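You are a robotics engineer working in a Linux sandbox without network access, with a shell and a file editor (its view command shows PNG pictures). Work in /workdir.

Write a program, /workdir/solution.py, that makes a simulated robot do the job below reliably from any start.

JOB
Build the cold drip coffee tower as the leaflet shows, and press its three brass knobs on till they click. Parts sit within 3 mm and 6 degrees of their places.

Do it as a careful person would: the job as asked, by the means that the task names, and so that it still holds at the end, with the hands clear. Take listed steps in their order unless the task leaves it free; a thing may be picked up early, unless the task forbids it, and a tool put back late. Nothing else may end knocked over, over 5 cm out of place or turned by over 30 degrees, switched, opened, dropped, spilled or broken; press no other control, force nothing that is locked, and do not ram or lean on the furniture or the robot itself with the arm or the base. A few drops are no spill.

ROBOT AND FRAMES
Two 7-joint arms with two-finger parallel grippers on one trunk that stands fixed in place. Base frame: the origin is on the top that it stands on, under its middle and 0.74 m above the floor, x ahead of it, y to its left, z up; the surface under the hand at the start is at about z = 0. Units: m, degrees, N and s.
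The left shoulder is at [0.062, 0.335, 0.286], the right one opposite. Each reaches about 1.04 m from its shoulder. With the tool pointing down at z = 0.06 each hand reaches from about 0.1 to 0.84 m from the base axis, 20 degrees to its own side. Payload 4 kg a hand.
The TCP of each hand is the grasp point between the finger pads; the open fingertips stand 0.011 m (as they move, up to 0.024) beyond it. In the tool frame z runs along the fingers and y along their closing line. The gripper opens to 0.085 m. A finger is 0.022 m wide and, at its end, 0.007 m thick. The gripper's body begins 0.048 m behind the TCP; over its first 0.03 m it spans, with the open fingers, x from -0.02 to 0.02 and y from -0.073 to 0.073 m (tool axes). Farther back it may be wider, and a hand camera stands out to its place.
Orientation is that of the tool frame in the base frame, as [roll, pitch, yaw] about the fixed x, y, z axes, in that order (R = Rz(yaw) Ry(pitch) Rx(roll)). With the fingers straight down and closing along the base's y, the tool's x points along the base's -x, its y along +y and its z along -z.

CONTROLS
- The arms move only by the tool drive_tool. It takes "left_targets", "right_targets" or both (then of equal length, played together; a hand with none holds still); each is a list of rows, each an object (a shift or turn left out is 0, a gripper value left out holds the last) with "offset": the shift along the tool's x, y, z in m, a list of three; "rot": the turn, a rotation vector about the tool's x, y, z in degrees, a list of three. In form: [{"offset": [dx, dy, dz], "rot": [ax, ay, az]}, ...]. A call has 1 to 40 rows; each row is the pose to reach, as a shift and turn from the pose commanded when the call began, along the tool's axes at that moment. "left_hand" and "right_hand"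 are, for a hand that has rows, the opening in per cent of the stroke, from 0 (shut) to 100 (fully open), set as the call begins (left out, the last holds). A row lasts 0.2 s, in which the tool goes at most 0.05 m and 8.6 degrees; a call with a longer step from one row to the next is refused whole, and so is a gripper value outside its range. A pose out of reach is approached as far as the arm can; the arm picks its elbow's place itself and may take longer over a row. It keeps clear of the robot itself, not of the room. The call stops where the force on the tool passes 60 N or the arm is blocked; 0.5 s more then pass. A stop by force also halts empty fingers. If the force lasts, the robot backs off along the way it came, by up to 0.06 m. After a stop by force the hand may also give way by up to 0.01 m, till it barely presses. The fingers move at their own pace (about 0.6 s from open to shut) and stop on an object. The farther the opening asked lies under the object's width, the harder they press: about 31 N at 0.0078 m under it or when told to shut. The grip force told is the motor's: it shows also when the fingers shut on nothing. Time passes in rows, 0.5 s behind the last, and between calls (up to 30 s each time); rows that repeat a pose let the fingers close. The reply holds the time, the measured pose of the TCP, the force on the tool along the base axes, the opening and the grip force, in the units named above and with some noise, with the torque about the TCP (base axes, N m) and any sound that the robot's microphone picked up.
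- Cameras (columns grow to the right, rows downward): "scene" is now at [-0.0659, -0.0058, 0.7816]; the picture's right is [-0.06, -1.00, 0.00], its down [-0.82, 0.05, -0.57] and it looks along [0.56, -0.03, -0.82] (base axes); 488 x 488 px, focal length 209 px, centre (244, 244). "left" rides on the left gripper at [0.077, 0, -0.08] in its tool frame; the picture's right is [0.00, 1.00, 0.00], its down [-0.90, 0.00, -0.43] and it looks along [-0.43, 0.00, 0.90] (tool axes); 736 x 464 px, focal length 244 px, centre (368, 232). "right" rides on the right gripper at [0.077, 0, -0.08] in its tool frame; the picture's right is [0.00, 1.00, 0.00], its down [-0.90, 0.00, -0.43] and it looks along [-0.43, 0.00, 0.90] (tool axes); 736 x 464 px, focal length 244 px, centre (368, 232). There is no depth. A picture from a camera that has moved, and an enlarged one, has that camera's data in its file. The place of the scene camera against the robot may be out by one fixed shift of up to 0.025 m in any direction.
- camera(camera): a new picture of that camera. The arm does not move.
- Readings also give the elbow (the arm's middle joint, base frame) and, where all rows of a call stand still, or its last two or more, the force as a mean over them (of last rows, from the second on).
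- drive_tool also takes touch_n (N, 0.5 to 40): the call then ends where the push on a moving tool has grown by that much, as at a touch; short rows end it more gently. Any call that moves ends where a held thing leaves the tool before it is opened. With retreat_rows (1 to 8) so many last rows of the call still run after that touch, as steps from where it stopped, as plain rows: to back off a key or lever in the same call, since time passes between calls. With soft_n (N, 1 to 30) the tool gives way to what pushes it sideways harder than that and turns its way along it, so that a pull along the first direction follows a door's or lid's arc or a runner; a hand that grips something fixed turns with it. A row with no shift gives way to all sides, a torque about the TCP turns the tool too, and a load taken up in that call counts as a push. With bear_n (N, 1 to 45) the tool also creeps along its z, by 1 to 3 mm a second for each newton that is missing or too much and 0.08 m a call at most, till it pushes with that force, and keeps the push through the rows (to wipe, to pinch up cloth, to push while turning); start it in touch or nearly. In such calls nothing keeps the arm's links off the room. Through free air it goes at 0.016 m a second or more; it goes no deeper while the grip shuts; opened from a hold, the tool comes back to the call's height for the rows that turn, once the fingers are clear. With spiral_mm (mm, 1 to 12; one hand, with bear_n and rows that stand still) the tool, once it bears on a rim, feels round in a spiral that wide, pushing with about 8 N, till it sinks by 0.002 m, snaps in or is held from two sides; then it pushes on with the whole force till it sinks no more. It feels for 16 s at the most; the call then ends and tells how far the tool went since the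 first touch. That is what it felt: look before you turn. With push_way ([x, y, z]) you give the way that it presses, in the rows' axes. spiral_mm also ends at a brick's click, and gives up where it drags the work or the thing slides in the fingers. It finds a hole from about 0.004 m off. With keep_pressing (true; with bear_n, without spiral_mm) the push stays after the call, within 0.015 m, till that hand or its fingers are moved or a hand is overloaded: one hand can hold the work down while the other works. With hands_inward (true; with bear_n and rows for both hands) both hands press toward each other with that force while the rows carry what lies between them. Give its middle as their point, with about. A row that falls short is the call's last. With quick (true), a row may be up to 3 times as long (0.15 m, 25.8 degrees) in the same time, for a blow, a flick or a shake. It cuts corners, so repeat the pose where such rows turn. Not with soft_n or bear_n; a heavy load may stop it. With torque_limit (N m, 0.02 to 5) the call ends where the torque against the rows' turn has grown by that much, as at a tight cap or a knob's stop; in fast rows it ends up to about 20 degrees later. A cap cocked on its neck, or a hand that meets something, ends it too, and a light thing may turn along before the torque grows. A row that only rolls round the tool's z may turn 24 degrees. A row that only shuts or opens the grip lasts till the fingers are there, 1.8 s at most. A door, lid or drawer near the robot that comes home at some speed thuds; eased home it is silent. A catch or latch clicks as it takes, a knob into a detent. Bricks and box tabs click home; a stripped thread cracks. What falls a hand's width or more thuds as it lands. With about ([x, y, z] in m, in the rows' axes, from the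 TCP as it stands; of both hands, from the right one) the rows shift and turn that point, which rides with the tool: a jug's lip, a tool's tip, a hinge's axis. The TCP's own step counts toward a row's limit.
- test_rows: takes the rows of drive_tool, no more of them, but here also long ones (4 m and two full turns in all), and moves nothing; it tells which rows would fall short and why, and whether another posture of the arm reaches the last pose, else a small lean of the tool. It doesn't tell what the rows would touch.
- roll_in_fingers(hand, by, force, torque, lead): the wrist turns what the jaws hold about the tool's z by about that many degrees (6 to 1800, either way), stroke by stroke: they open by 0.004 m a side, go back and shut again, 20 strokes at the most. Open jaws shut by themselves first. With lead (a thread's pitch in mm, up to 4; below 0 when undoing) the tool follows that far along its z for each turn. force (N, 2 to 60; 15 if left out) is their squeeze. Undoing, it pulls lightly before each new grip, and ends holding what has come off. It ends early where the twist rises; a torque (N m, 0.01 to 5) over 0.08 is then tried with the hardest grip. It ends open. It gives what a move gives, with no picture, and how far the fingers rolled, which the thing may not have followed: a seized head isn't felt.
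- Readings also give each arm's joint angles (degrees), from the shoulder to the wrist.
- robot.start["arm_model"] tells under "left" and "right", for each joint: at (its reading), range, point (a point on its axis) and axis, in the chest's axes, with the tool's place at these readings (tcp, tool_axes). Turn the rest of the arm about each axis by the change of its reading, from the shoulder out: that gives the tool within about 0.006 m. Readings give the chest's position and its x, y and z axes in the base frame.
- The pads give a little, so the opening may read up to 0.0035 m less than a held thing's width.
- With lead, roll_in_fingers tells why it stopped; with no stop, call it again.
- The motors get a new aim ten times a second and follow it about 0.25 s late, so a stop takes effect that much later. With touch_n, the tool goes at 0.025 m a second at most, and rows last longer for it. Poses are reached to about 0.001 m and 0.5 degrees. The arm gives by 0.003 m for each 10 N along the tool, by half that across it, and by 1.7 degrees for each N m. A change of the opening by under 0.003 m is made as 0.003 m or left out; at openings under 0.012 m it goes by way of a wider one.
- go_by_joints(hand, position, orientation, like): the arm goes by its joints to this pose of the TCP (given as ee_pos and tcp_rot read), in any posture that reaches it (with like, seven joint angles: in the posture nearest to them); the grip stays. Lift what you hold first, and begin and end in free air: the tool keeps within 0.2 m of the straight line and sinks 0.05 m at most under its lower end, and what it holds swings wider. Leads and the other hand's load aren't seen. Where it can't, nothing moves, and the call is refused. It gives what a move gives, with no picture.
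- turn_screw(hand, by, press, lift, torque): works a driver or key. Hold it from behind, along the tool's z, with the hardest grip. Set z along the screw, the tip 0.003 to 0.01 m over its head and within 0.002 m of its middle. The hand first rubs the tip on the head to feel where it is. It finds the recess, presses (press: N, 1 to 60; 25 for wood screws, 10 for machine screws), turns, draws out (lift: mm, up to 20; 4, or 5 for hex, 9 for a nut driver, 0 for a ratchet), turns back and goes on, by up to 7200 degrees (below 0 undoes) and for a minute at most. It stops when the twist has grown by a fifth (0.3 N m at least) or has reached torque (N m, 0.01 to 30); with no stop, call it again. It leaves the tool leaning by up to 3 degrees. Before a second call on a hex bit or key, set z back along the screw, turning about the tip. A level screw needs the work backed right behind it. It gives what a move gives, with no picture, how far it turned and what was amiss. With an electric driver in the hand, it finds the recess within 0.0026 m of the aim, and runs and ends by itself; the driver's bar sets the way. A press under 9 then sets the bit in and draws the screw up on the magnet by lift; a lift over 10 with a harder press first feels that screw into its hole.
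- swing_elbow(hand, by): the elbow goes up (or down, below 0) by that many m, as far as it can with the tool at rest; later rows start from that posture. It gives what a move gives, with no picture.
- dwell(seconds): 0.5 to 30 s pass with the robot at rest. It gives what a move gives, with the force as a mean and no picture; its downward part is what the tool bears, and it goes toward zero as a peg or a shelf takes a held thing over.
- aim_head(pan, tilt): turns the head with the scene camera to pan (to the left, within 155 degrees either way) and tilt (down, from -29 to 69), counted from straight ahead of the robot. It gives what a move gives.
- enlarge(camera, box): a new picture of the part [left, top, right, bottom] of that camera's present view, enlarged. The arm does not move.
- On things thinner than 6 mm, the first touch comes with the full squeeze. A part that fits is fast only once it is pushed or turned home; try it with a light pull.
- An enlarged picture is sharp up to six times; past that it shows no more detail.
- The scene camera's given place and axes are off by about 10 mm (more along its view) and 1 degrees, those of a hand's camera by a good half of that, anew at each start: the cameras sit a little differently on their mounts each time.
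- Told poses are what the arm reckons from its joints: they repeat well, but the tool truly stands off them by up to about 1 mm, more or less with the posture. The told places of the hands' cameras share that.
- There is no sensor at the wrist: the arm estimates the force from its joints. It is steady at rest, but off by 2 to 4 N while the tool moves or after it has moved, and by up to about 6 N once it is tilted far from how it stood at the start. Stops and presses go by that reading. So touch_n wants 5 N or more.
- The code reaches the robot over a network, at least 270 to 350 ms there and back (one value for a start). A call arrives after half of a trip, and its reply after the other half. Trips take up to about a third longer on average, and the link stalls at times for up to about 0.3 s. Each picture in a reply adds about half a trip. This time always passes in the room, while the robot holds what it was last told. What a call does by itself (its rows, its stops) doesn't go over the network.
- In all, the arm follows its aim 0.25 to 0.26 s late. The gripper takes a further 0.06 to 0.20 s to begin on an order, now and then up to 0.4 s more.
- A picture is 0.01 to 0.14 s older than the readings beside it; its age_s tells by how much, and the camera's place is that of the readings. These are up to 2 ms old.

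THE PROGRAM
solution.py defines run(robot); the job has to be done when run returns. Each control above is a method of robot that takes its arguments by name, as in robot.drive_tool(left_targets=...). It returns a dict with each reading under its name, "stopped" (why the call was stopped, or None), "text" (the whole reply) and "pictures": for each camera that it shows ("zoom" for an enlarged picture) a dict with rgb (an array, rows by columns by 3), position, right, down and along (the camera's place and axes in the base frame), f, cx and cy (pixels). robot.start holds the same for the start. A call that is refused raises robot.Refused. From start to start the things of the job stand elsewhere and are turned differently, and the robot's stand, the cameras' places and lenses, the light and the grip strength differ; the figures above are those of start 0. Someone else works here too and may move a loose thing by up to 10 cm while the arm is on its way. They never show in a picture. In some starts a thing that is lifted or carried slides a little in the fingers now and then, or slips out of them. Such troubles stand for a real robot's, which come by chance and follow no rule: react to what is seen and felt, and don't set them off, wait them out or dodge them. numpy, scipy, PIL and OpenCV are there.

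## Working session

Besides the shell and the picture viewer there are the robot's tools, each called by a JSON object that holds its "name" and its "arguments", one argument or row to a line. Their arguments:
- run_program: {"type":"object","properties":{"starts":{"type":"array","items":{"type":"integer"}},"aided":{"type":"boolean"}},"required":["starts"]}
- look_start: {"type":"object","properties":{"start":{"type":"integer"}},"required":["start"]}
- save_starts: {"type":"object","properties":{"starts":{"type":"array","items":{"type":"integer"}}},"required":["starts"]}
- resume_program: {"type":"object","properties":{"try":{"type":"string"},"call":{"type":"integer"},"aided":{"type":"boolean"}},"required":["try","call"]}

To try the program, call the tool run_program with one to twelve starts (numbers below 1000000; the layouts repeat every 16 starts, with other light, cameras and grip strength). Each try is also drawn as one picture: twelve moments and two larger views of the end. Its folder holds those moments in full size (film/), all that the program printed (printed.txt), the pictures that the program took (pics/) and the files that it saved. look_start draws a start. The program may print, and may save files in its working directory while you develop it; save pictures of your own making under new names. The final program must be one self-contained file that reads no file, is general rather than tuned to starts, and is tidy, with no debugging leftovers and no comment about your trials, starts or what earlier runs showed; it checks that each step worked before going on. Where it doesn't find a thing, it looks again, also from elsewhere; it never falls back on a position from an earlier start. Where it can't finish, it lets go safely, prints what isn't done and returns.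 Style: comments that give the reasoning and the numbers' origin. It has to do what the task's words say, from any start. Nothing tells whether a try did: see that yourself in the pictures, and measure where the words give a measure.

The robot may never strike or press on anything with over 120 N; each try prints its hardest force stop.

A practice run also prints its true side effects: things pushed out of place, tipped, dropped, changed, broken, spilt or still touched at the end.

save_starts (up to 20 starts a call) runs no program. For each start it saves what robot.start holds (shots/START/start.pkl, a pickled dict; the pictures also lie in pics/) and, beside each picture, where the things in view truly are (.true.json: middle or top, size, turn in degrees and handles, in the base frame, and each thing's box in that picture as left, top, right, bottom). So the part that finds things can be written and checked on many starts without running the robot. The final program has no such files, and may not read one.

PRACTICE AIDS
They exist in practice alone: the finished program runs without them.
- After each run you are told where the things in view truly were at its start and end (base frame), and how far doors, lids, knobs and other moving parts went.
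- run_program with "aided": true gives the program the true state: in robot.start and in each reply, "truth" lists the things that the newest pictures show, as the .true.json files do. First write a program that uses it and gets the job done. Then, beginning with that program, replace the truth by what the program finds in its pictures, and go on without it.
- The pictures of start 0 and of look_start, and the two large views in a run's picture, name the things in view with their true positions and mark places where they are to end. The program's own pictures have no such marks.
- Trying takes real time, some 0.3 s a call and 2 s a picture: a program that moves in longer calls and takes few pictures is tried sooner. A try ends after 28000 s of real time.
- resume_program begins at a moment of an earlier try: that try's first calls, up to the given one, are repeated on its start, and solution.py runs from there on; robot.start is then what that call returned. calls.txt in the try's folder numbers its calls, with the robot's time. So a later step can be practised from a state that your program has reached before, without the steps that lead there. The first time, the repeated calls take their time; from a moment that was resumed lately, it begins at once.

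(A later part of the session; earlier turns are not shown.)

```bash
cd /workdir; cat src/40_vision.py src/45_search.py
```

```text
# -------------------------------------------------------------------------------------- seeing

# The share of a part's edges that the pictures must bear out: for a lead to be followed, for a
# likely pose to be believed, and for any pose. Right fits reach 0.6 to 0.9; a wrong one gets
# about 0.3, but 0.55 if it is the best of thousands.
FAINT, SURE, CERTAIN = 0.15, 0.5, 0.65


class Camera:
    """What is learnt about the hand camera: how it sits off its told place, and its white."""

    def __init__(self):
        self.set_error(np.zeros(6))
        self.white = np.full(3, 170.0)

    def balance(self, views):
        """Takes white from the mat, the largest bright and plain area in the pictures."""
        pixels = np.vstack([view.smooth[::4, ::4].reshape(-1, 3) for view in views])
        pixels = pixels[pixels.min(1) > 0.7 * pixels.max(1)]
        self.white = np.median(pixels[pixels.sum(1) >= np.median(pixels.sum(1))], 0)

    def set_error(self, error):
        """error is a shift (m) and a turn (radians) in the camera's own axes."""
        self.error, self.offset = error, Pose(error[:3], turn(np.degrees(error[3:])))


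class View:
    """One picture, with the pose of the camera and of the fingers that stand in it."""

    def __init__(self, picture, camera, tool, opening):
        self.camera, self.tool, self.fingers = camera, tool, finger_boxes(opening)
        u, _, vt = np.linalg.svd(np.array([picture[k] for k in ('right', 'down', 'along')]).T)
        self.told = Pose(picture['position'], u @ vt)
        self.f = picture['f']
        self.centre = np.array([picture['cx'], picture['cy']]) - 0.5  # a pixel's middle is whole
        self.rgb = np.ascontiguousarray(picture['rgb'])
        self.size = np.array(self.rgb.shape[1::-1])
        self.smooth = cv2.GaussianBlur(self.rgb.astype(np.float32), (0, 0), 0.8)
        self.dx, self.dy = (cv2.Sobel(self.smooth, -1, *d, scale=1 / 8) for d in ((1, 0), (0, 1)))
        # Most of a picture is plain, so its median slope is its grain; an edge must top that.
        self.grain = 0.8 + 2.0 * np.median(norm(self.dx[::4, ::4]))

    @property
    def pose(self):
        return self.told @ self.camera.offset

    @cached_property
    def field(self):
        """Per pixel, the way that nearby edges run, as cos and sin of the doubled angle. It is
        1 long within some 2 mm of a clear edge, and near 0 in plain or tangled places."""
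        # Shadows and the gleam on metal are soft, and are taken out; true edges are sharp.
        dx, dy = (slope - cv2.GaussianBlur(slope, (0, 0), 2.5) for slope in (self.dx, self.dy))
        blur = max(1.6 * MM * self.f / self.told.p[2], 2)
        xx, yy, xy = (cv2.GaussianBlur((a * b).sum(2), (0, 0), blur) * blur / 2
                      for a, b in ((dx, dx), (dy, dy), (dx, dy)))
        return np.dstack([xx - yy, 2 * xy]) / (xx + yy + 0.5 * self.grain ** 2)[..., None]

    def pixels(self, local):
        return self.f * local[..., :2] / np.maximum(local[..., 2:], 1e-3) + self.centre

    def project(self, points):
        return self.pixels(self.pose.into(points))

    def shows(self, pixels, border=3):
        return ((pixels > border) & (pixels < self.size - 1 - border)).all(-1)

    @staticmethod
    def sample(image, pixels):
        pixels = np.clip(pixels, -9999, 9999).astype(np.float32)
        return cv2.remap(image, pixels, None, cv2.INTER_LINEAR, borderMode=cv2.BORDER_REPLICATE)

    def blocked(self, points, others):
        eye = self.pose.p
        hidden = boxes_hide(self.fingers, self.tool.into(points), self.tool.into(eye))
        for other in others:
            hidden |= other.hides(points, eye)
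        return hidden

    def edges(self, thing, others=()):
        """The thing's edge points that this picture would show, their pixels, and the
        directions across the edges."""
        points, directions = thing.shape.edges(thing.pose.into(self.pose.p))
        points, directions = thing.pose.out(points), directions @ thing.pose.R.T
        pixels = self.project(points)
        along = self.project(points + directions * MM) - pixels
        # An edge seen end-on crowds its points into a few pixels and tells nothing.
        keep = self.shows(pixels) & (norm(along) > 0.25 * MM * self.f / norm(points - self.pose.p))
        keep[keep] = ~self.blocked(points[keep], others)
        return points[keep], pixels[keep], unit(along[keep]) @ np.array([[0, 1], [-1, 0]])

    def likeness(self, pixels, colour):
        """1 where the pixels lie in a colour's ranges, falling to 0 a fifth outside them."""
        r, g, b = np.moveaxis(self.sample(self.smooth, pixels) / self.camera.white + 0.01, -1, 0)
        seen = np.log(np.stack([g / r, b / r, np.maximum(r, b)], -1) + 0.01)
        low, high = np.log(np.array(colour) + 0.01).T
        outside = np.maximum(np.maximum(low - seen, seen - high), 0)
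        return np.maximum(1 - outside @ [8, 5, 2.5], 0)

    def nearest_edges(self, pixels, across, spread):
        """How far across each predicted edge the likeliest real one lies, and how clear it is."""
        steps = np.arange(-np.ceil(2.5 * spread) - 1, np.ceil(2.5 * spread) + 1.1, 0.5)
        places = pixels[:, None] + steps[:, None] * across[:, None]
        dx, dy = self.sample(self.dx, places), self.sample(self.dy, places)
        nx, ny = across[:, 0, None, None], across[:, 1, None, None]
        slope = norm(dx * nx + dy * ny)
        # A slope along the predicted edge means that another edge crosses it here.
        strength = np.maximum(slope - 1.5 * norm(dy * nx - dx * ny), 0)[:, 1:-1]
        before, here, after = slope[:, :-2], slope[:, 1:-1], slope[:, 2:]
        clear = ((here >= before) & (here > after)) * strength / (strength + self.grain)
        merit = clear * np.sqrt(here / (here + 6 * self.grain))
        best = np.argmax(merit * np.exp(-0.5 * (steps[1:-1] / spread) ** 2), 1)
        at = np.arange(len(best)), best
        bend = np.minimum(before[at] - 2 * here[at] + after[at], -1e-6)
        shift = np.clip(0.25 * (before[at] - after[at]) / bend, -0.25, 0.25)
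        return steps[best + 1] + shift, clear[at]


def scan(thing, views, shifts, others=()):
    """For each shift of the thing, how well the pictures' edges and colour agree with it."""
    patch = thing.pose.out(thing.shape.patch)
    colour, patches, seeing = np.zeros(len(shifts)), np.zeros(len(shifts)), []
    for view in views:
        if view.shows(view.project(thing.middle), -60):
            seeing.append(view)
            pixels = view.project(patch + shifts[:, None])
            shown = view.shows(pixels) & ~view.blocked(patch, others)
            colour += (view.likeness(pixels, thing.shape.colour) * shown).sum(1)
            patches += shown.sum(1)
    colour /= np.maximum(patches, 4)
    scores, worth = np.zeros(len(shifts)), np.flatnonzero(colour > 0.3)
    if len(worth):
        total, count = 0, 0
        for view in seeing:
            points, _, across = view.edges(thing, others)
            if len(points):
                every = slice(None, None, len(points) // 70 + 1)
                nx, ny = across[every].T
                pixels = view.pixels(view.pose.into(points[every])
                                     + (shifts[worth] @ view.pose.R)[:, None])
                field, shown = view.sample(view.field, pixels), view.shows(pixels)
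                agree = field[..., 0] * (nx * nx - ny * ny) + field[..., 1] * 2 * nx * ny
                total, count = total + (agree * shown).sum(1), count + shown.sum(1)
        # The added count keeps a few lucky points at a picture's border from scoring high.
        scores[worth] = total / (count + 15) * (0.5 + 0.5 * colour[worth])
    return scores


def refine(thing, views, slack, others=(), frame=np.eye(3), reach=3 * MM, calibrate=False):
    """Moves the thing till its edges lie on the pictures' (reweighted least squares).

    slack is how far its present pose may be out: three shifts (m) and three turns (degrees)
    along the axes of frame. With calibrate, the camera's place on its mount is fitted too.
    """
    camera = views[0].camera
    axes = np.kron(np.eye(2), frame)
    sigma = np.r_[slack[:3], np.radians(slack[3:])]
    stiffness = np.zeros((12, 12))
    stiffness[:6, :6] = axes @ np.diag(sigma ** -2) @ axes.T
    # The stated errors of a hand camera's place: some 6 mm and 0.6 degrees.
    stiffness[6:, 6:] = np.diag(np.repeat([0.006, 0.011], 3) ** -2.0)
    moved, free = np.r_[np.zeros(6), camera.error], 12 if calibrate else 6
    for share in (1, 0.7, 0.5, 0.35, 0.25, 0.15, 0, 0):
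        rows, gaps, weights, spreads = [], [], [], []
        for view in views:
            points, pixels, across = view.edges(thing, others)
            if len(points) < 8:
                continue
            local = view.pose.into(points)
            spread = max(share * reach * view.f / local[:, 2].mean(), 1.5)
            gap, clear = view.nearest_edges(pixels, across, spread)
            # How many pixels an edge moves across itself as its point moves in the room.
            pull = np.c_[across, -(across * local[:, :2]).sum(1) / local[:, 2]]
            pull *= view.f / local[:, 2:]
            world = pull @ view.pose.R.T
            rows.append(np.c_[world, np.cross(points - thing.middle, world),
                              -pull, -np.cross(local, pull)][:, :free])
            gaps.append(gap)
            weights.append(clear ** 2)
            spreads.append(np.full(len(gap), 0.5 * spread))
        if not rows:
            return
        rows, gaps, weights, spreads = map(np.concatenate, (rows, gaps, weights, spreads))
        step, hold = np.zeros(free), stiffness[:free, :free]
        for _ in range(4):
            # Errors along one edge go together, so a point counts as good to 1.5 pixels only.
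            weight = weights / (1 + ((gaps - rows @ step) / spreads) ** 2) / 1.5 ** 2
            step = np.linalg.solve(rows.T @ (rows * weight[:, None]) + hold,
                                   rows.T @ (gaps * weight) - hold @ moved[:free])
        moved[:free] += step
        thing.pose = thing.pose.turned(turn(np.degrees(step[3:6])), thing.middle).shifted(step[:3])
        if calibrate:
            camera.set_error(moved[6:].copy())


def support(thing, views, others=()):
    """The share of the thing's edges that the pictures bear out."""
    found, count = 0, 0
    for view in views:
        points, pixels, across = view.edges(thing, others)
        if len(points) >= 8:
            # An edge counts within 1.3 pixels, or 0.5 mm in a close picture.
            near = max(1.3, 0.5 * MM * view.f / norm(thing.middle - view.pose.p))
            gap, clear = view.nearest_edges(pixels, across, 0.6 * near)
            found += (np.minimum(clear / 0.5, 1) * (np.abs(gap) < near)).sum()
            count += len(points)
    return found / (count + 5)


def right_colour(thing, views, others):
    """1 if the thing has its colour in most pictures, falling to 0.4 if in none. It is for
    telling new finds apart only: close by, a glossy part mirrors what stands next to it."""
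    patch, colours = thing.pose.out(thing.shape.patch), []
    for view in views:
        pixels = view.project(patch)
        shown = view.shows(pixels) & ~view.blocked(patch, others)
        colours += list(view.likeness(pixels[None], thing.shape.colour)[0, shown])
    return min(1, 0.4 + np.mean(colours)) if colours else 1


def fit(thing, views, slack, others, frame=np.eye(3), starts=None):
    """Refines a thing from one or more first poses, the likeliest first, and returns its
    support. The thing is moved only if that is sure."""
    best = 0
    for pose in starts or [thing.pose]:
        trial = Thing(thing.shape, pose)
        refine(trial, views, slack, others, frame)
        merit = support(trial, views, others)
        # One picture tells depth poorly, so a less likely pose has to be clearly better.
        if merit > (best + 0.06 if best > SURE else best):
            best = merit
            if best > SURE:
                thing.pose = trial.pose
    return best


def raised_points(a, b):
    """Points of whatever stands on the table, from two pictures taken a small step apart."""
    images = []
    for view in a, b:
        # Dividing by the surroundings takes out the change of exposure between the pictures.
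        grey = view.smooth.mean(2) + 10
        images.append(np.uint8(np.clip(128 * grey / cv2.GaussianBlur(grey, (0, 0), 12), 0, 255)))
    here = cv2.goodFeaturesToTrack(images[0], 2500, 0.02, 3)
    if here is None:
        return np.zeros((0, 3))
    there = cv2.calcOpticalFlowPyrLK(*images, here, None, winSize=(11, 11))[0]
    back = cv2.calcOpticalFlowPyrLK(*images[::-1], there, None, winSize=(11, 11))[0]
    matrices = [np.array([[v.f, 0, v.centre[0]], [0, v.f, v.centre[1]], [0, 0, 1]])
                @ np.c_[v.pose.R.T, v.pose.inverse().p] for v in (a, b)]
    points = cv2.triangulatePoints(*matrices, here[:, 0].T, there[:, 0].T)
    points = (points[:3] / (points[3] + 1e-12)).T
    good = (norm(back - here)[:, 0] < 0.3) & (norm(b.project(points) - there[:, 0]) < 0.4)
    points = points[good & (points[:, 2] > 0.025) & (points[:, 2] < a.tool.p[2] - 0.04)]
    # A wrong match lands by itself, while a real surface gives its points neighbours.
    return points[cKDTree(points).query_ball_point(points, 0.02, return_length=True) > 4]


# ----------------------------------------------------------------------------------- searching

TILE = 0.064  # within such a square a part looks much the same from a camera 0.3 m away
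IN_TILE = grid(*[np.arange(-TILE / 2 + 2 * MM, TILE / 2, 4 * MM)] * 2, [0])
LOW = MAT / 2  # a floor that is near enough to both the mat and the table


def tiles(centre, reach):
    """The middles of the tiles that cover a disc on the table."""
    side = np.arange(-np.ceil(reach / TILE), np.ceil(reach / TILE) + 1) * TILE
    spots = grid(side, side, [0])
    return level(centre) + spots[norm(spots) <= reach]


def resting(shape, tilt, heading, floor):
    """The pose of a part that rests on a floor, its axis leaning by tilt towards heading."""
    R = turn(UP * heading) @ turn(NORTH * tilt)
    lowest = (shape.rims[0] @ R[2]).min()
    return Pose(UP * (floor - lowest) - level(R @ UP) * shape.height / 2, R)


def stances(shape, tilts, step, floor):
    """The poses of a round part at these tilts, with its axis in directions step apart."""
    return [resting(shape, tilt, heading, floor) for tilt in tilts
            for heading in spaced(0, 360, step / (np.sin(np.radians(tilt)) + 1e-3))[1:]]


def overlap(a, b):
    """Whether two things claim the same room, so that one of them must be a false find."""
    if not (a.shape.round or b.shape.round):
        return norm(a.middle - b.middle) < a.shape.radius + b.shape.radius - 0.02
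    return any(one.contains(other.pose.out(np.vstack([other.shape.patch, other.shape.middle]))
                            ).any() for one, other in ((a, b), (b, a)))


def ranked(finds):
    """The things out of pairs of a merit and a thing, best first."""
    return [thing for _, thing in sorted(finds, key=lambda find: -find[0])]


def colour_near(shape, views, pose):
    """A quick test for a tile: whether most pictures show the part's colour anywhere in it."""
    reach = TILE / 2 + shape.height / 2
    side = spaced(-reach, reach, 4 * MM)
    points = pose.out(shape.patch).mean(0) + grid(side, side, [0])
    votes = [(view.likeness(pixels[None], shape.colour) > 0.7).sum() >= 3 for view in views
             for pixels in [view.project(points)] if view.shows(pixels).mean() > 0.3]
    return 2 * sum(votes) >= len(votes) > 0


def leads(shape, views, spots, poses, others, shifts=IN_TILE, count=12, crowd=3):
    """The likeliest finds of a part, from sliding each pose about each spot. One place gets up
    to crowd of them, if they differ clearly."""
    found = []
    for spot in spots:
        if colour_near(shape, views, poses[0].shifted(level(spot))):
            for pose in (pose.shifted(level(spot)) for pose in poses):
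                scores = scan(Thing(shape, pose), views, shifts)
                for _ in range(3):
                    best = np.argmax(scores)
                    found.append((scores[best], Thing(shape, pose.shifted(shifts[best]))))
                    scores[norm(shifts - shifts[best]) < 14 * MM] = 0
    chosen = []
    for thing in ranked(find for find in found if find[0] > 0.06):
        if len(chosen) == count:
            break
        near = [t for t in chosen if norm(thing.middle - t.middle) < 12 * MM]
        new = all(norm(thing.ends - t.ends).max() > 5 * MM for t in near)
        if new and len(near) < crowd and not any(overlap(thing, other) for other in others):
            chosen.append(thing)
    return chosen


def shelf_leads(views, spots, hole_poses, others):
    """The big hole is found first, as it looks the same however the shelf is turned."""
    found, near = [], grid(*[spaced(-4 * MM, 4 * MM, 2 * MM)] * 2, [0])
    for hole in leads(SHELF_HOLE, views, spots, hole_poses, [], count=8):
        if len(hole_poses) > 1:
            refine(hole, views, [0.01] * 3 + [8] * 3, reach=4 * MM)
        poses = [Pose(hole.pose.p * UP, hole.pose.R @ turn(UP * spin)) for spin in range(0, 360, 5)]
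        found += leads(SHELF, views, [hole.pose.p], poses, others, near, count=2)
    return found


def floors(spots, others):
    """The heights at which a part may have come to rest, each with the spots where it may."""
    yield LOW, spots
    for other in others:
        shape = other.shape
        if other.tilt < 20 and (shape.glass or not shape.round):
            near = spots[norm(level(spots - other.middle)) < shape.radius + TILE * 0.7]
            yield other.pose.p[2] + shape.inside, near


def standing(shape, views, spots, others):
    """Lists of leads for a part as it is laid out, the likeliest way first."""
    if shape is BASE:
        poses = [resting(BASE, 0, heading, MAT) for heading in range(0, 360, 5)]
        yield leads(BASE, views, spots, poses, others)
    elif shape is SHELF:
        for floor in MAT + RAIL.thick, LOW:
            yield shelf_leads(views, spots, [Pose(UP * floor)], others)
    else:
        upright = leads(shape, views, spots, [Pose(UP * MAT), Pose(UP * 2 * MM)], others)
        yield upright
        # Across the mat's edge a part leans by up to 22 degrees.
        places = [thing.middle for thing in upright[:8]]
        yield leads(shape, views, places, stances(shape, (9, 18), 7, 0), others)


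def fallen(shape, views, spots, others):
    """Leads for a part in the ways that it comes to rest by itself."""
    found = sum(standing(shape, views, spots, others), [])
    if shape.round:
        step = np.clip(0.6 / shape.height, 5, 20)  # its ends move 5 mm a step
        for floor, near in floors(spots, others):
            poses = stances(shape, (0, *shape.fallen), step, floor)
            found += leads(shape, views, near, poses, others, crowd=2)
    yield found


def anyhow(shape, views, spots, others):
    """Leads for a part that may lean on anything. This is slow, and meant for one place."""
    if shape is SHELF:
        yield from standing(shape, views, spots, others)
        poses = [pose for floor in (-6 * MM, 0, 6 * MM, 12 * MM, 18 * MM)
                 for pose in stances(SHELF_HOLE, (15, 30, 45, 60), 15, floor)]
        yield shelf_leads(views, spots, poses, others)
        return
    step = np.clip(0.7 / shape.height, 6, 20)
    for floor, near in floors(spots, others):
        poses = stances(shape, spaced(0, 180, step), step, floor)
        found = leads(shape, views, near, poses, others, crowd=10)
        # At a first glance the two ends of a part look alike.
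        yield found + [Thing(shape, thing.pose.turned(turn(thing.pose.R[:, 0] * 180), thing.middle))
                       for thing in found]


def search(shape, views, spots, others, way=standing, wanted=1):
    """Up to wanted parts of a shape that the pictures show within half a tile of the spots and
    apart from the other things, best first, each as (support, thing)."""
    found = []
    for things in way(shape, views, spots, others):
        for thing in things:
            for reach in (4 * MM, 2 * MM) if way is anyhow else (4 * MM,):
                refine(thing, views, [0.01, 0.01, 0.004, 8, 8, 8], others, reach=reach)
            merit = support(thing, views, others) * right_colour(thing, views, others)
            found.append((merit, thing))
        apart = []
        for merit, thing in sorted(found, key=lambda pair: -pair[0]):
            if not any(overlap(thing, other) for other in [*others, *(t for _, t in apart)]):
                apart.append((merit, thing))
        found = apart[:wanted]
        if len(found) == wanted and found[-1][0] > CERTAIN:
            break
    return found
```

```bash
cd /workdir; cat src/50_planning.py src/60_arm.py
```

```text
# ------------------------------------------------------------------------------ reach and room

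SHOULDER = np.array([0.062, -0.335, 0.286])
UPPER_ARM, FOREARM, WRIST_TO_TCP = 0.421, 0.314, 0.310  # from the arm's model

Posture = namedtuple('Posture', 'elbow wrist stretch twist bend roll')


def pointing_down(heading):
    """Tool axes with the fingers straight down and the camera facing towards a heading."""
    return turn(UP * heading) @ np.diag([-1.0, 1, -1])


def heading_of(tool):
    """Where the camera would face if the tool were swung to point straight down."""
    return bearing(-swing(tool.axis, -UP) @ tool.R[:, 0])


def plumb_tool(place, heading):
    """The tool pointing down at a place, as near to a heading as its last joint allows."""
    outward = bearing(place - SHOULDER)
    return Pose(place, pointing_down(outward + np.clip((heading - outward) % 360, 40, 320)))


def posture(tool):
    """How the arm stands for a tool pose with its elbow up. twist, bend and roll are the angles
    of its last three joints."""
    wrist = tool.p - WRIST_TO_TCP * tool.axis
    stretch, out = norm(wrist - SHOULDER), unit(wrist - SHOULDER)
    along = (UPPER_ARM ** 2 - FOREARM ** 2 + stretch ** 2) / (2 * stretch)
    above = np.sqrt(np.maximum(UPPER_ARM ** 2 - along ** 2, 0))
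    elbow = SHOULDER + along[..., None] * out + above[..., None] * unit(UP - out[..., 2:] * out)
    forearm = wrist - elbow
    twist = angle(np.cross(forearm, tool.axis), np.cross(UP, out))
    roll = bearing((forearm[..., None, :] @ tool.R)[..., 0, :])
    return Posture(elbow, wrist, stretch, twist, angle(forearm, tool.axis), roll)


def strain(tool):
    """0 while the arm is well inside its limits, rising to 1 at them. Its elbow is folded at a
    stretch of 0.24 and straight at 0.735; bend stops at 117, roll near 170; and the wrist should
    neither straighten nor flip over, as its joints would then spin round."""
    _, _, stretch, twist, bend, roll = posture(tool)
    return np.maximum(np.max([(0.30 - stretch) / 0.06, (stretch - 0.71) / 0.025, (twist - 115) / 50,
                              (18 - bend) / 12, (bend - 110) / 7, (np.abs(roll) - 145) / 20], 0), 0)


def with_forearm(tool, points):
    """Points given in the tool frame, and points under the forearm, in the base frame."""
    arm = posture(tool)
    middle = arm.wrist + np.linspace(0, 1, 12)[:, None] * (arm.elbow - arm.wrist)
    under = grid([-0.025, 0, 0.025], [-0.025, 0, 0.025], [-0.05])
    return np.vstack([tool.out(points), (middle[:, None] + under).reshape(-1, 3)])


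class Heights:
    """A map of how high things stand. Each further layer has them widened by one more cell.

    All counts as solid down to the table, so a hand that is clear of the map stays clear on its
    way straight up.
    """
    CELL = 2 * MM
    CORNER, SIZE = np.array([-0.3, -1.1]), np.array([750, 900])

    def __init__(self, points, count=11, floor=-1):
        layers = [np.full(self.SIZE, floor, np.float32)]
        np.maximum.at(layers[0], tuple(self.cells(points)), points[:, 2].astype(np.float32))
        while len(layers) < count:
            # Squares and crosses by turns widen a point to an octagon.
            form = cv2.MORPH_RECT if len(layers) % 2 else cv2.MORPH_CROSS
            layers.append(cv2.dilate(layers[-1], cv2.getStructuringElement(form, (3, 3))))
        self.layers = np.array(layers)

    def cells(self, points):
        cells = ((points[:, :2] - self.CORNER) / self.CELL).astype(int)
        return np.clip(cells, 0, self.SIZE - 1).T

    def room(self, points):
        """How many layers the points stay above: 0 where they would strike something."""
        (i, j), z = self.cells(points), points[:, 2] - 0.5 * MM
        near = self.layers[-1, i, j] > z
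        return int((self.layers[:, i[near], j[near]] <= z[near]).all(1).sum())

    def rise(self, points):
        """How far the points must rise to pass over the floor and 20 mm wide of all on it."""
        i, j = self.cells(points)
        return (self.layers[-1, i, j] - points[:, 2]).max()


ROW_SHIFT, ROW_RISE, ROW_TURN = 0.033, 0.026, 7  # together still under a row's 0.05 m and 8.6


def line(start, goal, step=ROW_SHIFT):
    """Poses on the straight way from start to goal, one for each row."""
    spin = turn_vector(goal.R @ start.R.T)
    count = int(max(norm(goal.p - start.p) / step, norm(spin) / ROW_TURN)) + 1
    return [Pose(start.p + share * (goal.p - start.p), turn(share * spin) @ start.R)
            for share in np.linspace(0, 1, count + 1)[1:]]


def raised(way, points, heights):
    """The way at such heights that the points (tool frame) pass 18 mm over what is there. It
    goes no higher than it must, so that what slips out has only a short fall."""
    z = np.array([pose.p[2] + heights.rise(with_forearm(pose, points)) + 0.018 for pose in way])
    # Each row also clears what its neighbours must, as the arm lags and rounds corners.
    z = np.max([z, np.r_[z[1:], way[-1].p[2]], np.r_[way[0].p[2], z[:-1]]], 0)
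    z = np.minimum(np.maximum.accumulate(z), np.maximum.accumulate(z[::-1])[::-1])
    rows = np.arange(len(z))
    z = (z - ROW_RISE * np.abs(rows - rows[:, None])).max(1)
    return [Pose([*pose.p[:2], height], pose.R) for pose, height in zip(way, z)]


def route(start, goal, points, heights):
    """Poses from start to goal: up, across and down. Where the shortest way would strain the arm,
    the hand turns the other way round, or leans only close to the two ends."""
    first, last = heading_of(start), heading_of(goal)
    old, new = (turn_vector(swing(-UP, pose.axis)) for pose in (start, goal))
    spin, ways = wrap(last - first), []
    for power, spin in product((1, 3), (spin, spin - np.copysign(360, spin))):
        turning = abs(spin) + (norm(new - old) if power == 1 else power * (norm(old) + norm(new)))
        count = int(max(norm(level(goal.p - start.p)) / ROW_SHIFT, turning / ROW_TURN)) + 1
        ways.append(raised([Pose(start.p + share * (goal.p - start.p),
                                 turn(old * (1 - share) ** power + new * share ** power)
                                 @ pointing_down(first + share * spin))
                            for share in np.linspace(0, 1, count + 1)], points, heights))
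        if strain(stacked(ways[-1])).max() < 0.7:
            break
    way = min(ways, key=lambda way: strain(stacked(way)).max())
    return line(start, way[0], ROW_RISE) + way + way[-1:] + line(way[-1], goal, ROW_RISE)


# --------------------------------------------------------------------------------------- grips

# The fingers open 8 mm a side to take a part that stands and could be knocked over, and 4.5 mm
# a side to take one that lies or to let go.
WIDE, NARROW = 16 * MM, 9 * MM
PITCHES = [0, 180] + [sign * pitch for pitch in (10, 15, 20, 30, 45, 60, 75, 90, 110, 135, 160)
                      for sign in (1, -1)]

Hold = namedtuple('Hold', 'cost shape width pose')  # pose is the part's in the tool frame
Plan = namedtuple('Plan', 'cost hold take leave start goal')  # tool poses, and their sites


@lru_cache(maxsize=None)
def holds(shape):
    """The ways to have a part between the pads. Best is its grip point in their middle and
    10 mm from their tips, with 12 mm of it or more touching them."""
    found, offsets = [], grid([0, -3.5, 3.5, -7, 7], [10, 13, 7, 4, 1])

    def add(cost, width, R, point, contact):
        tip = tip_reach(width)
        for x, depth in offsets:
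            pose = Pose([x * MM, 0, tip - depth * MM] - R @ point, R)
            u, _, w = pose.out(contact).T
            touching = ((np.abs(u) < PAD) & (np.abs(w - tip + 0.018) < 0.018)).sum()
            if touching >= min(6, len(contact)):
                poor = 0.5 * abs(depth - 10) + 0.4 * abs(x) + max(12 - touching, 0)
                found.append(Hold(cost + poor, shape, width, pose))

    for rank, (width, bottom, top, best) in enumerate(shape.grips):
        contact = grid([0], [shape.grip_y], np.arange(bottom + MM / 2, top, MM))
        # Where a part has fallen, any stretch of it may be the one that is free.
        more = spaced(bottom + 2.5 * MM, top - 2.5 * MM, 0.024) if top - bottom > 0.011 else []
        for pitch, flip, z in product(PITCHES, [0] if shape.round else [0, 180], [best, *more]):
            add(3 * rank + 2.5 * (z != best), width, turn(NORTH * (180 + pitch)) @ turn(UP * flip),
                [0, shape.grip_y, z], contact)
    if shape in (KNOB, NEEDLE, SIEVE):
        # Small parts can also be lifted by their two ends.
        for sign in 1, -1:
            add(4, shape.height, turn(EAST * sign * 90), shape.middle,
                shape.middle + grid([0], spaced(-6 * MM, 6 * MM, MM), [0]))
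    return found


class Site:
    """A pose that a part has or may be given, and the hand's easiest pose there for each hold.

    To get there the part travels by entry over or into its bearer, if it has one. Tilt and a
    lack of room cost. Room takes long to work out, so a hold's cost counts only the tilt until
    the hold is about to be chosen. The hand keeps away from the poses in barred.
    """

    def __init__(self, thing, heights, bearer=None, entry=0, choices=None, barred=()):
        self.thing, self.heights, self.bearer, self.entry = thing, heights, bearer, entry
        self.holds, self.barred = choices or holds(thing.shape), barred
        self.gap = NARROW if bearer or thing.tilt > 30 else WIDE
        self.own, self.floor = Heights(thing.skin, 1), np.clip(thing.skin[:, 2].min(), 0, MAT)
        # A round part looks the same however it is spun, so the hand may go all round it.
        spins = np.outer(range(0, 360, 10 if thing.shape.round else 360), UP)
        self.spins = thing.pose @ Pose(0 * spins, turn(spins))
        backs = stacked([hold.pose.inverse() for hold in self.holds])
        self.tilt_costs = np.array([self.tilt_cost(spin @ backs) for spin in self.spins]).T
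        self.costs, self.chosen = self.tilt_costs.min(1), {}
        self.later = 0  # the cost of the moves that must follow from here

    def tilt_cost(self, tools):
        tilt = angle(tools.axis, -UP)
        possible = (tilt < 92) & (strain(tools) + strain(tools.shifted(UP * 0.1)) == 0)
        for pose in self.barred:
            possible &= (norm(turn_vector(tools.R @ pose.R.T)) > 15) | (
                norm(tools.p - pose.p) > 15 * MM)
        arm = posture(tools)
        awkward = np.maximum(30 - arm.bend, 0) / 4 + np.abs(arm.roll) / 1000
        return np.where(possible, tilt / 12 + (tilt / 30) ** 2 + awkward, np.inf)

    def settled(self, k):
        """Whether the cost of hold k is final. If not, it is made so."""
        if k in self.chosen:
            return True
        hold = self.holds[k]
        points = hand_points(hold.width + self.gap, hold.width)
        tools = self.spins @ hold.pose.inverse()
        self.costs[k], self.chosen[k] = np.inf, None
        for spin in np.argsort(self.tilt_costs[k]):
            tool, least = tools[spin], self.tilt_costs[k, spin]
            if least + 0.05 >= self.costs[k]:
                break
            if tool.p[2] + (points @ tool.R[2]).min() < self.floor:
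                continue
            # A sample of the points is enough to rule most poses out.
            for some in points[::13], points:
                hand = with_forearm(tool, some)
                room = self.heights.room(hand) * self.own.room(hand)
                cost = least + 24 / 2 ** room if room else np.inf
                if cost >= self.costs[k]:
                    break
            else:
                self.costs[k], self.chosen[k] = cost, tool
        return False


def easiest_move(start, goals):
    """The cheapest plan to take a part from one site to any of the others. Where there is none,
    its cost is infinite."""
    hold_costs = np.array([hold.cost for hold in start.holds])
    while True:
        totals = hold_costs + start.costs + [goal.costs + goal.later for goal in goals]
        g, k = np.unravel_index(np.argmin(totals), totals.shape)
        if np.isinf(totals[g, k]) or start.settled(k) and goals[g].settled(k):
            return Plan(totals[g, k], start.holds[k], start.chosen.get(k), goals[g].chosen.get(k),
                        start, goals[g])



# ------------------------------------------------------------------------------------- the arm

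class Mishap(Exception):
    """Something did not go as planned, and is worth another try."""


class Arm:
    """The right arm, its camera and its load. Moves are reckoned from the measured pose, so
    errors do not add up and a stop needs no bookkeeping."""

    def __init__(self, robot):
        self.robot, self.camera = robot, Camera()
        self.load = None  # the Hold of what is in the fingers
        self.clicks = 0
        self.read(robot.start)
        self.wide = View(robot.start['pictures']['right'], self.camera, self.pose, self.opening)
        self.mount = self.pose.inverse() @ self.wide.told

    @staticmethod
    def pose_in(reply, hand):
        axes = Rotation.from_euler('xyz', reply[f'{hand}_tcp_rot'], degrees=True).as_matrix()
        return Pose(reply[f'{hand}_ee_pos'], axes)

    def read(self, reply):
        self.pose, self.opening = self.pose_in(reply, 'right'), reply['right_width']
        self.elbow, self.force = np.array(reply['right_elbow']), norm(reply['right_wrist_force'])
        self.flipped = reply['right_joint angles'][5] < 0  # the wrist has bent the other way
        self.clicks += len(re.findall('heard:.*(snap|click)', reply['text']))
        if self.load and (self.opening < self.load.width - 6 * MM
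                          or 'left the tool' in (reply['stopped'] or '')):
            self.load = None
            raise Mishap('it slipped out of the fingers')
        return reply

    @staticmethod
    def rows(start, path):
        return [{'offset': start.into(pose.p).tolist(),
                 'rot': turn_vector(start.R.T @ pose.R).tolist()} for pose in path]

    def drive(self, path, opening=None, **options):
        """Plays a list of poses, in as many calls as it takes. Tells whether it got to the end."""
        if opening is not None:
            options['right_hand'] = 100 * min(opening / STROKE, 1)
        while path:
            # A call takes 40 rows, and a rotation vector can't tell turns of over half a circle.
            turned = np.cumsum([norm(turn_vector(a.R.T @ b.R))
                                for a, b in zip([self.pose] + path, path[:40])])
            count = int((turned < 160).sum())
            now, path = path[:count], path[count:]
            reply = self.read(self.robot.drive_tool(right_targets=self.rows(self.pose, now),
                                                    **options))
            if reply['stopped'] or not self.is_at(now[-1], 5 * MM):
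                return False
        return True

    def raise_elbow(self):
        """The arm picks its elbow's place itself, and lets it sink as the hand tilts. The plans
        count on its being up."""
        sunk = posture(self.pose).elbow[2] - self.elbow[2]
        if sunk > 0.025:
            with suppress(self.robot.Refused):
                self.read(self.robot.swing_elbow(hand='right', by=float(sunk)))

    def fly(self, path, opening=None):
        """Drives through the air. With a tilted hand the forearm runs low, so the elbow is then
        looked after every few rows."""
        count = 6 if angle(stacked([self.pose] + path).axis, -UP).max() > 20 else len(path)
        for first in range(0, len(path), count):
            if not self.drive(path[first:first + count], opening):
                return False
            if count < len(path):
                self.raise_elbow()
        return True

    def is_at(self, pose, near):
        return norm(pose.p - self.pose.p) < near and norm(turn_vector(pose.R.T @ self.pose.R)) < 1.5

    def stay(self, count, **options):
        self.drive([self.pose] * count, **options)

    def set_opening(self, opening):
        self.stay(2, opening=opening)

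    def lift(self, rise):
        """Goes straight up. After a press the first try may only take the force off."""
        goal = self.pose.shifted(UP * rise)
        for _ in range(3):
            if self.drive(line(self.pose, goal, 0.015)):
                return
        raise Mishap('the hand could not rise')

    def plumb(self, goal, touch, step=4 * MM, opening=None):
        """Lines up over the goal and goes down to it, or till the push grows by touch (N)."""
        over = Pose([*goal.p[:2], self.pose.p[2]], goal.R)
        self.drive(line(self.pose, over, step) + line(over, goal, step), opening, touch_n=touch)

    def look(self, points=None, box=None):
        """A picture of the points with 10 mm round them, or of a box, or of the whole view.
        It is enlarged to 5 pixels a mm at the most, and no more than the 6 times that are sharp."""
        size = self.wide.size
        if points is not None:
            local = (self.pose @ self.mount).into(points)
            pixels, scale = self.wide.pixels(local), self.wide.f * MM / norm(local.mean(0))
            low, high = pixels.min(0) - 10 * scale, pixels.max(0) + 10 * scale
            half = size / 2 * np.clip(((high - low) / size).max(), max(scale / 5, 1 / 6), 1)
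            middle = np.clip((low + high) / 2, half, size - half)
            box = *(middle - half), *(middle + half)
        box = [int(round(edge)) for edge in box or (0, 0, *size)]
        reply = self.robot.enlarge(camera='right', box=box)
        return View(reply['pictures']['zoom'], self.camera, self.pose, self.opening)

    def park_left_arm(self):
        """One hand does the whole job, so the other waits high up on its own side."""
        start = self.pose_in(self.robot.start, 'left')
        over = Pose([*start.p[:2], max(start.p[2], LEFT_PARK[2])], start.R)
        path = line(start, over) + line(over, Pose(LEFT_PARK, start.R))
        self.read(self.robot.drive_tool(left_targets=self.rows(start, path[:40])))

    def go_home(self):
        """Rises, and takes the posture that the planning assumes: elbow up, joints mid-range."""
        over = Pose([*self.pose.p[:2], max(self.pose.p[2], HOME.p[2])], self.pose.R)
        # On its way by the joints the tool may sink 0.05 m, and its load swings wider still.
        high = Pose(HOME.p + UP * 0.1, self.pose.R)
        self.drive(line(self.pose, over) + line(over, high))
        self.read(self.robot.go_by_joints(
            hand='right', position=high.p.tolist(), like=HOME_JOINTS,
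            orientation=Rotation.from_matrix(HOME.R).as_euler('xyz', degrees=True).tolist()))


LEFT_PARK = 0.28, 0.56, 0.36
HOME = Pose([0.43, -0.26, 0.39], pointing_down(135))  # mid-reach, over the tower and the leaflet
HOME_JOINTS = [11, 10, 0, 80, 0, 90, -56]
```

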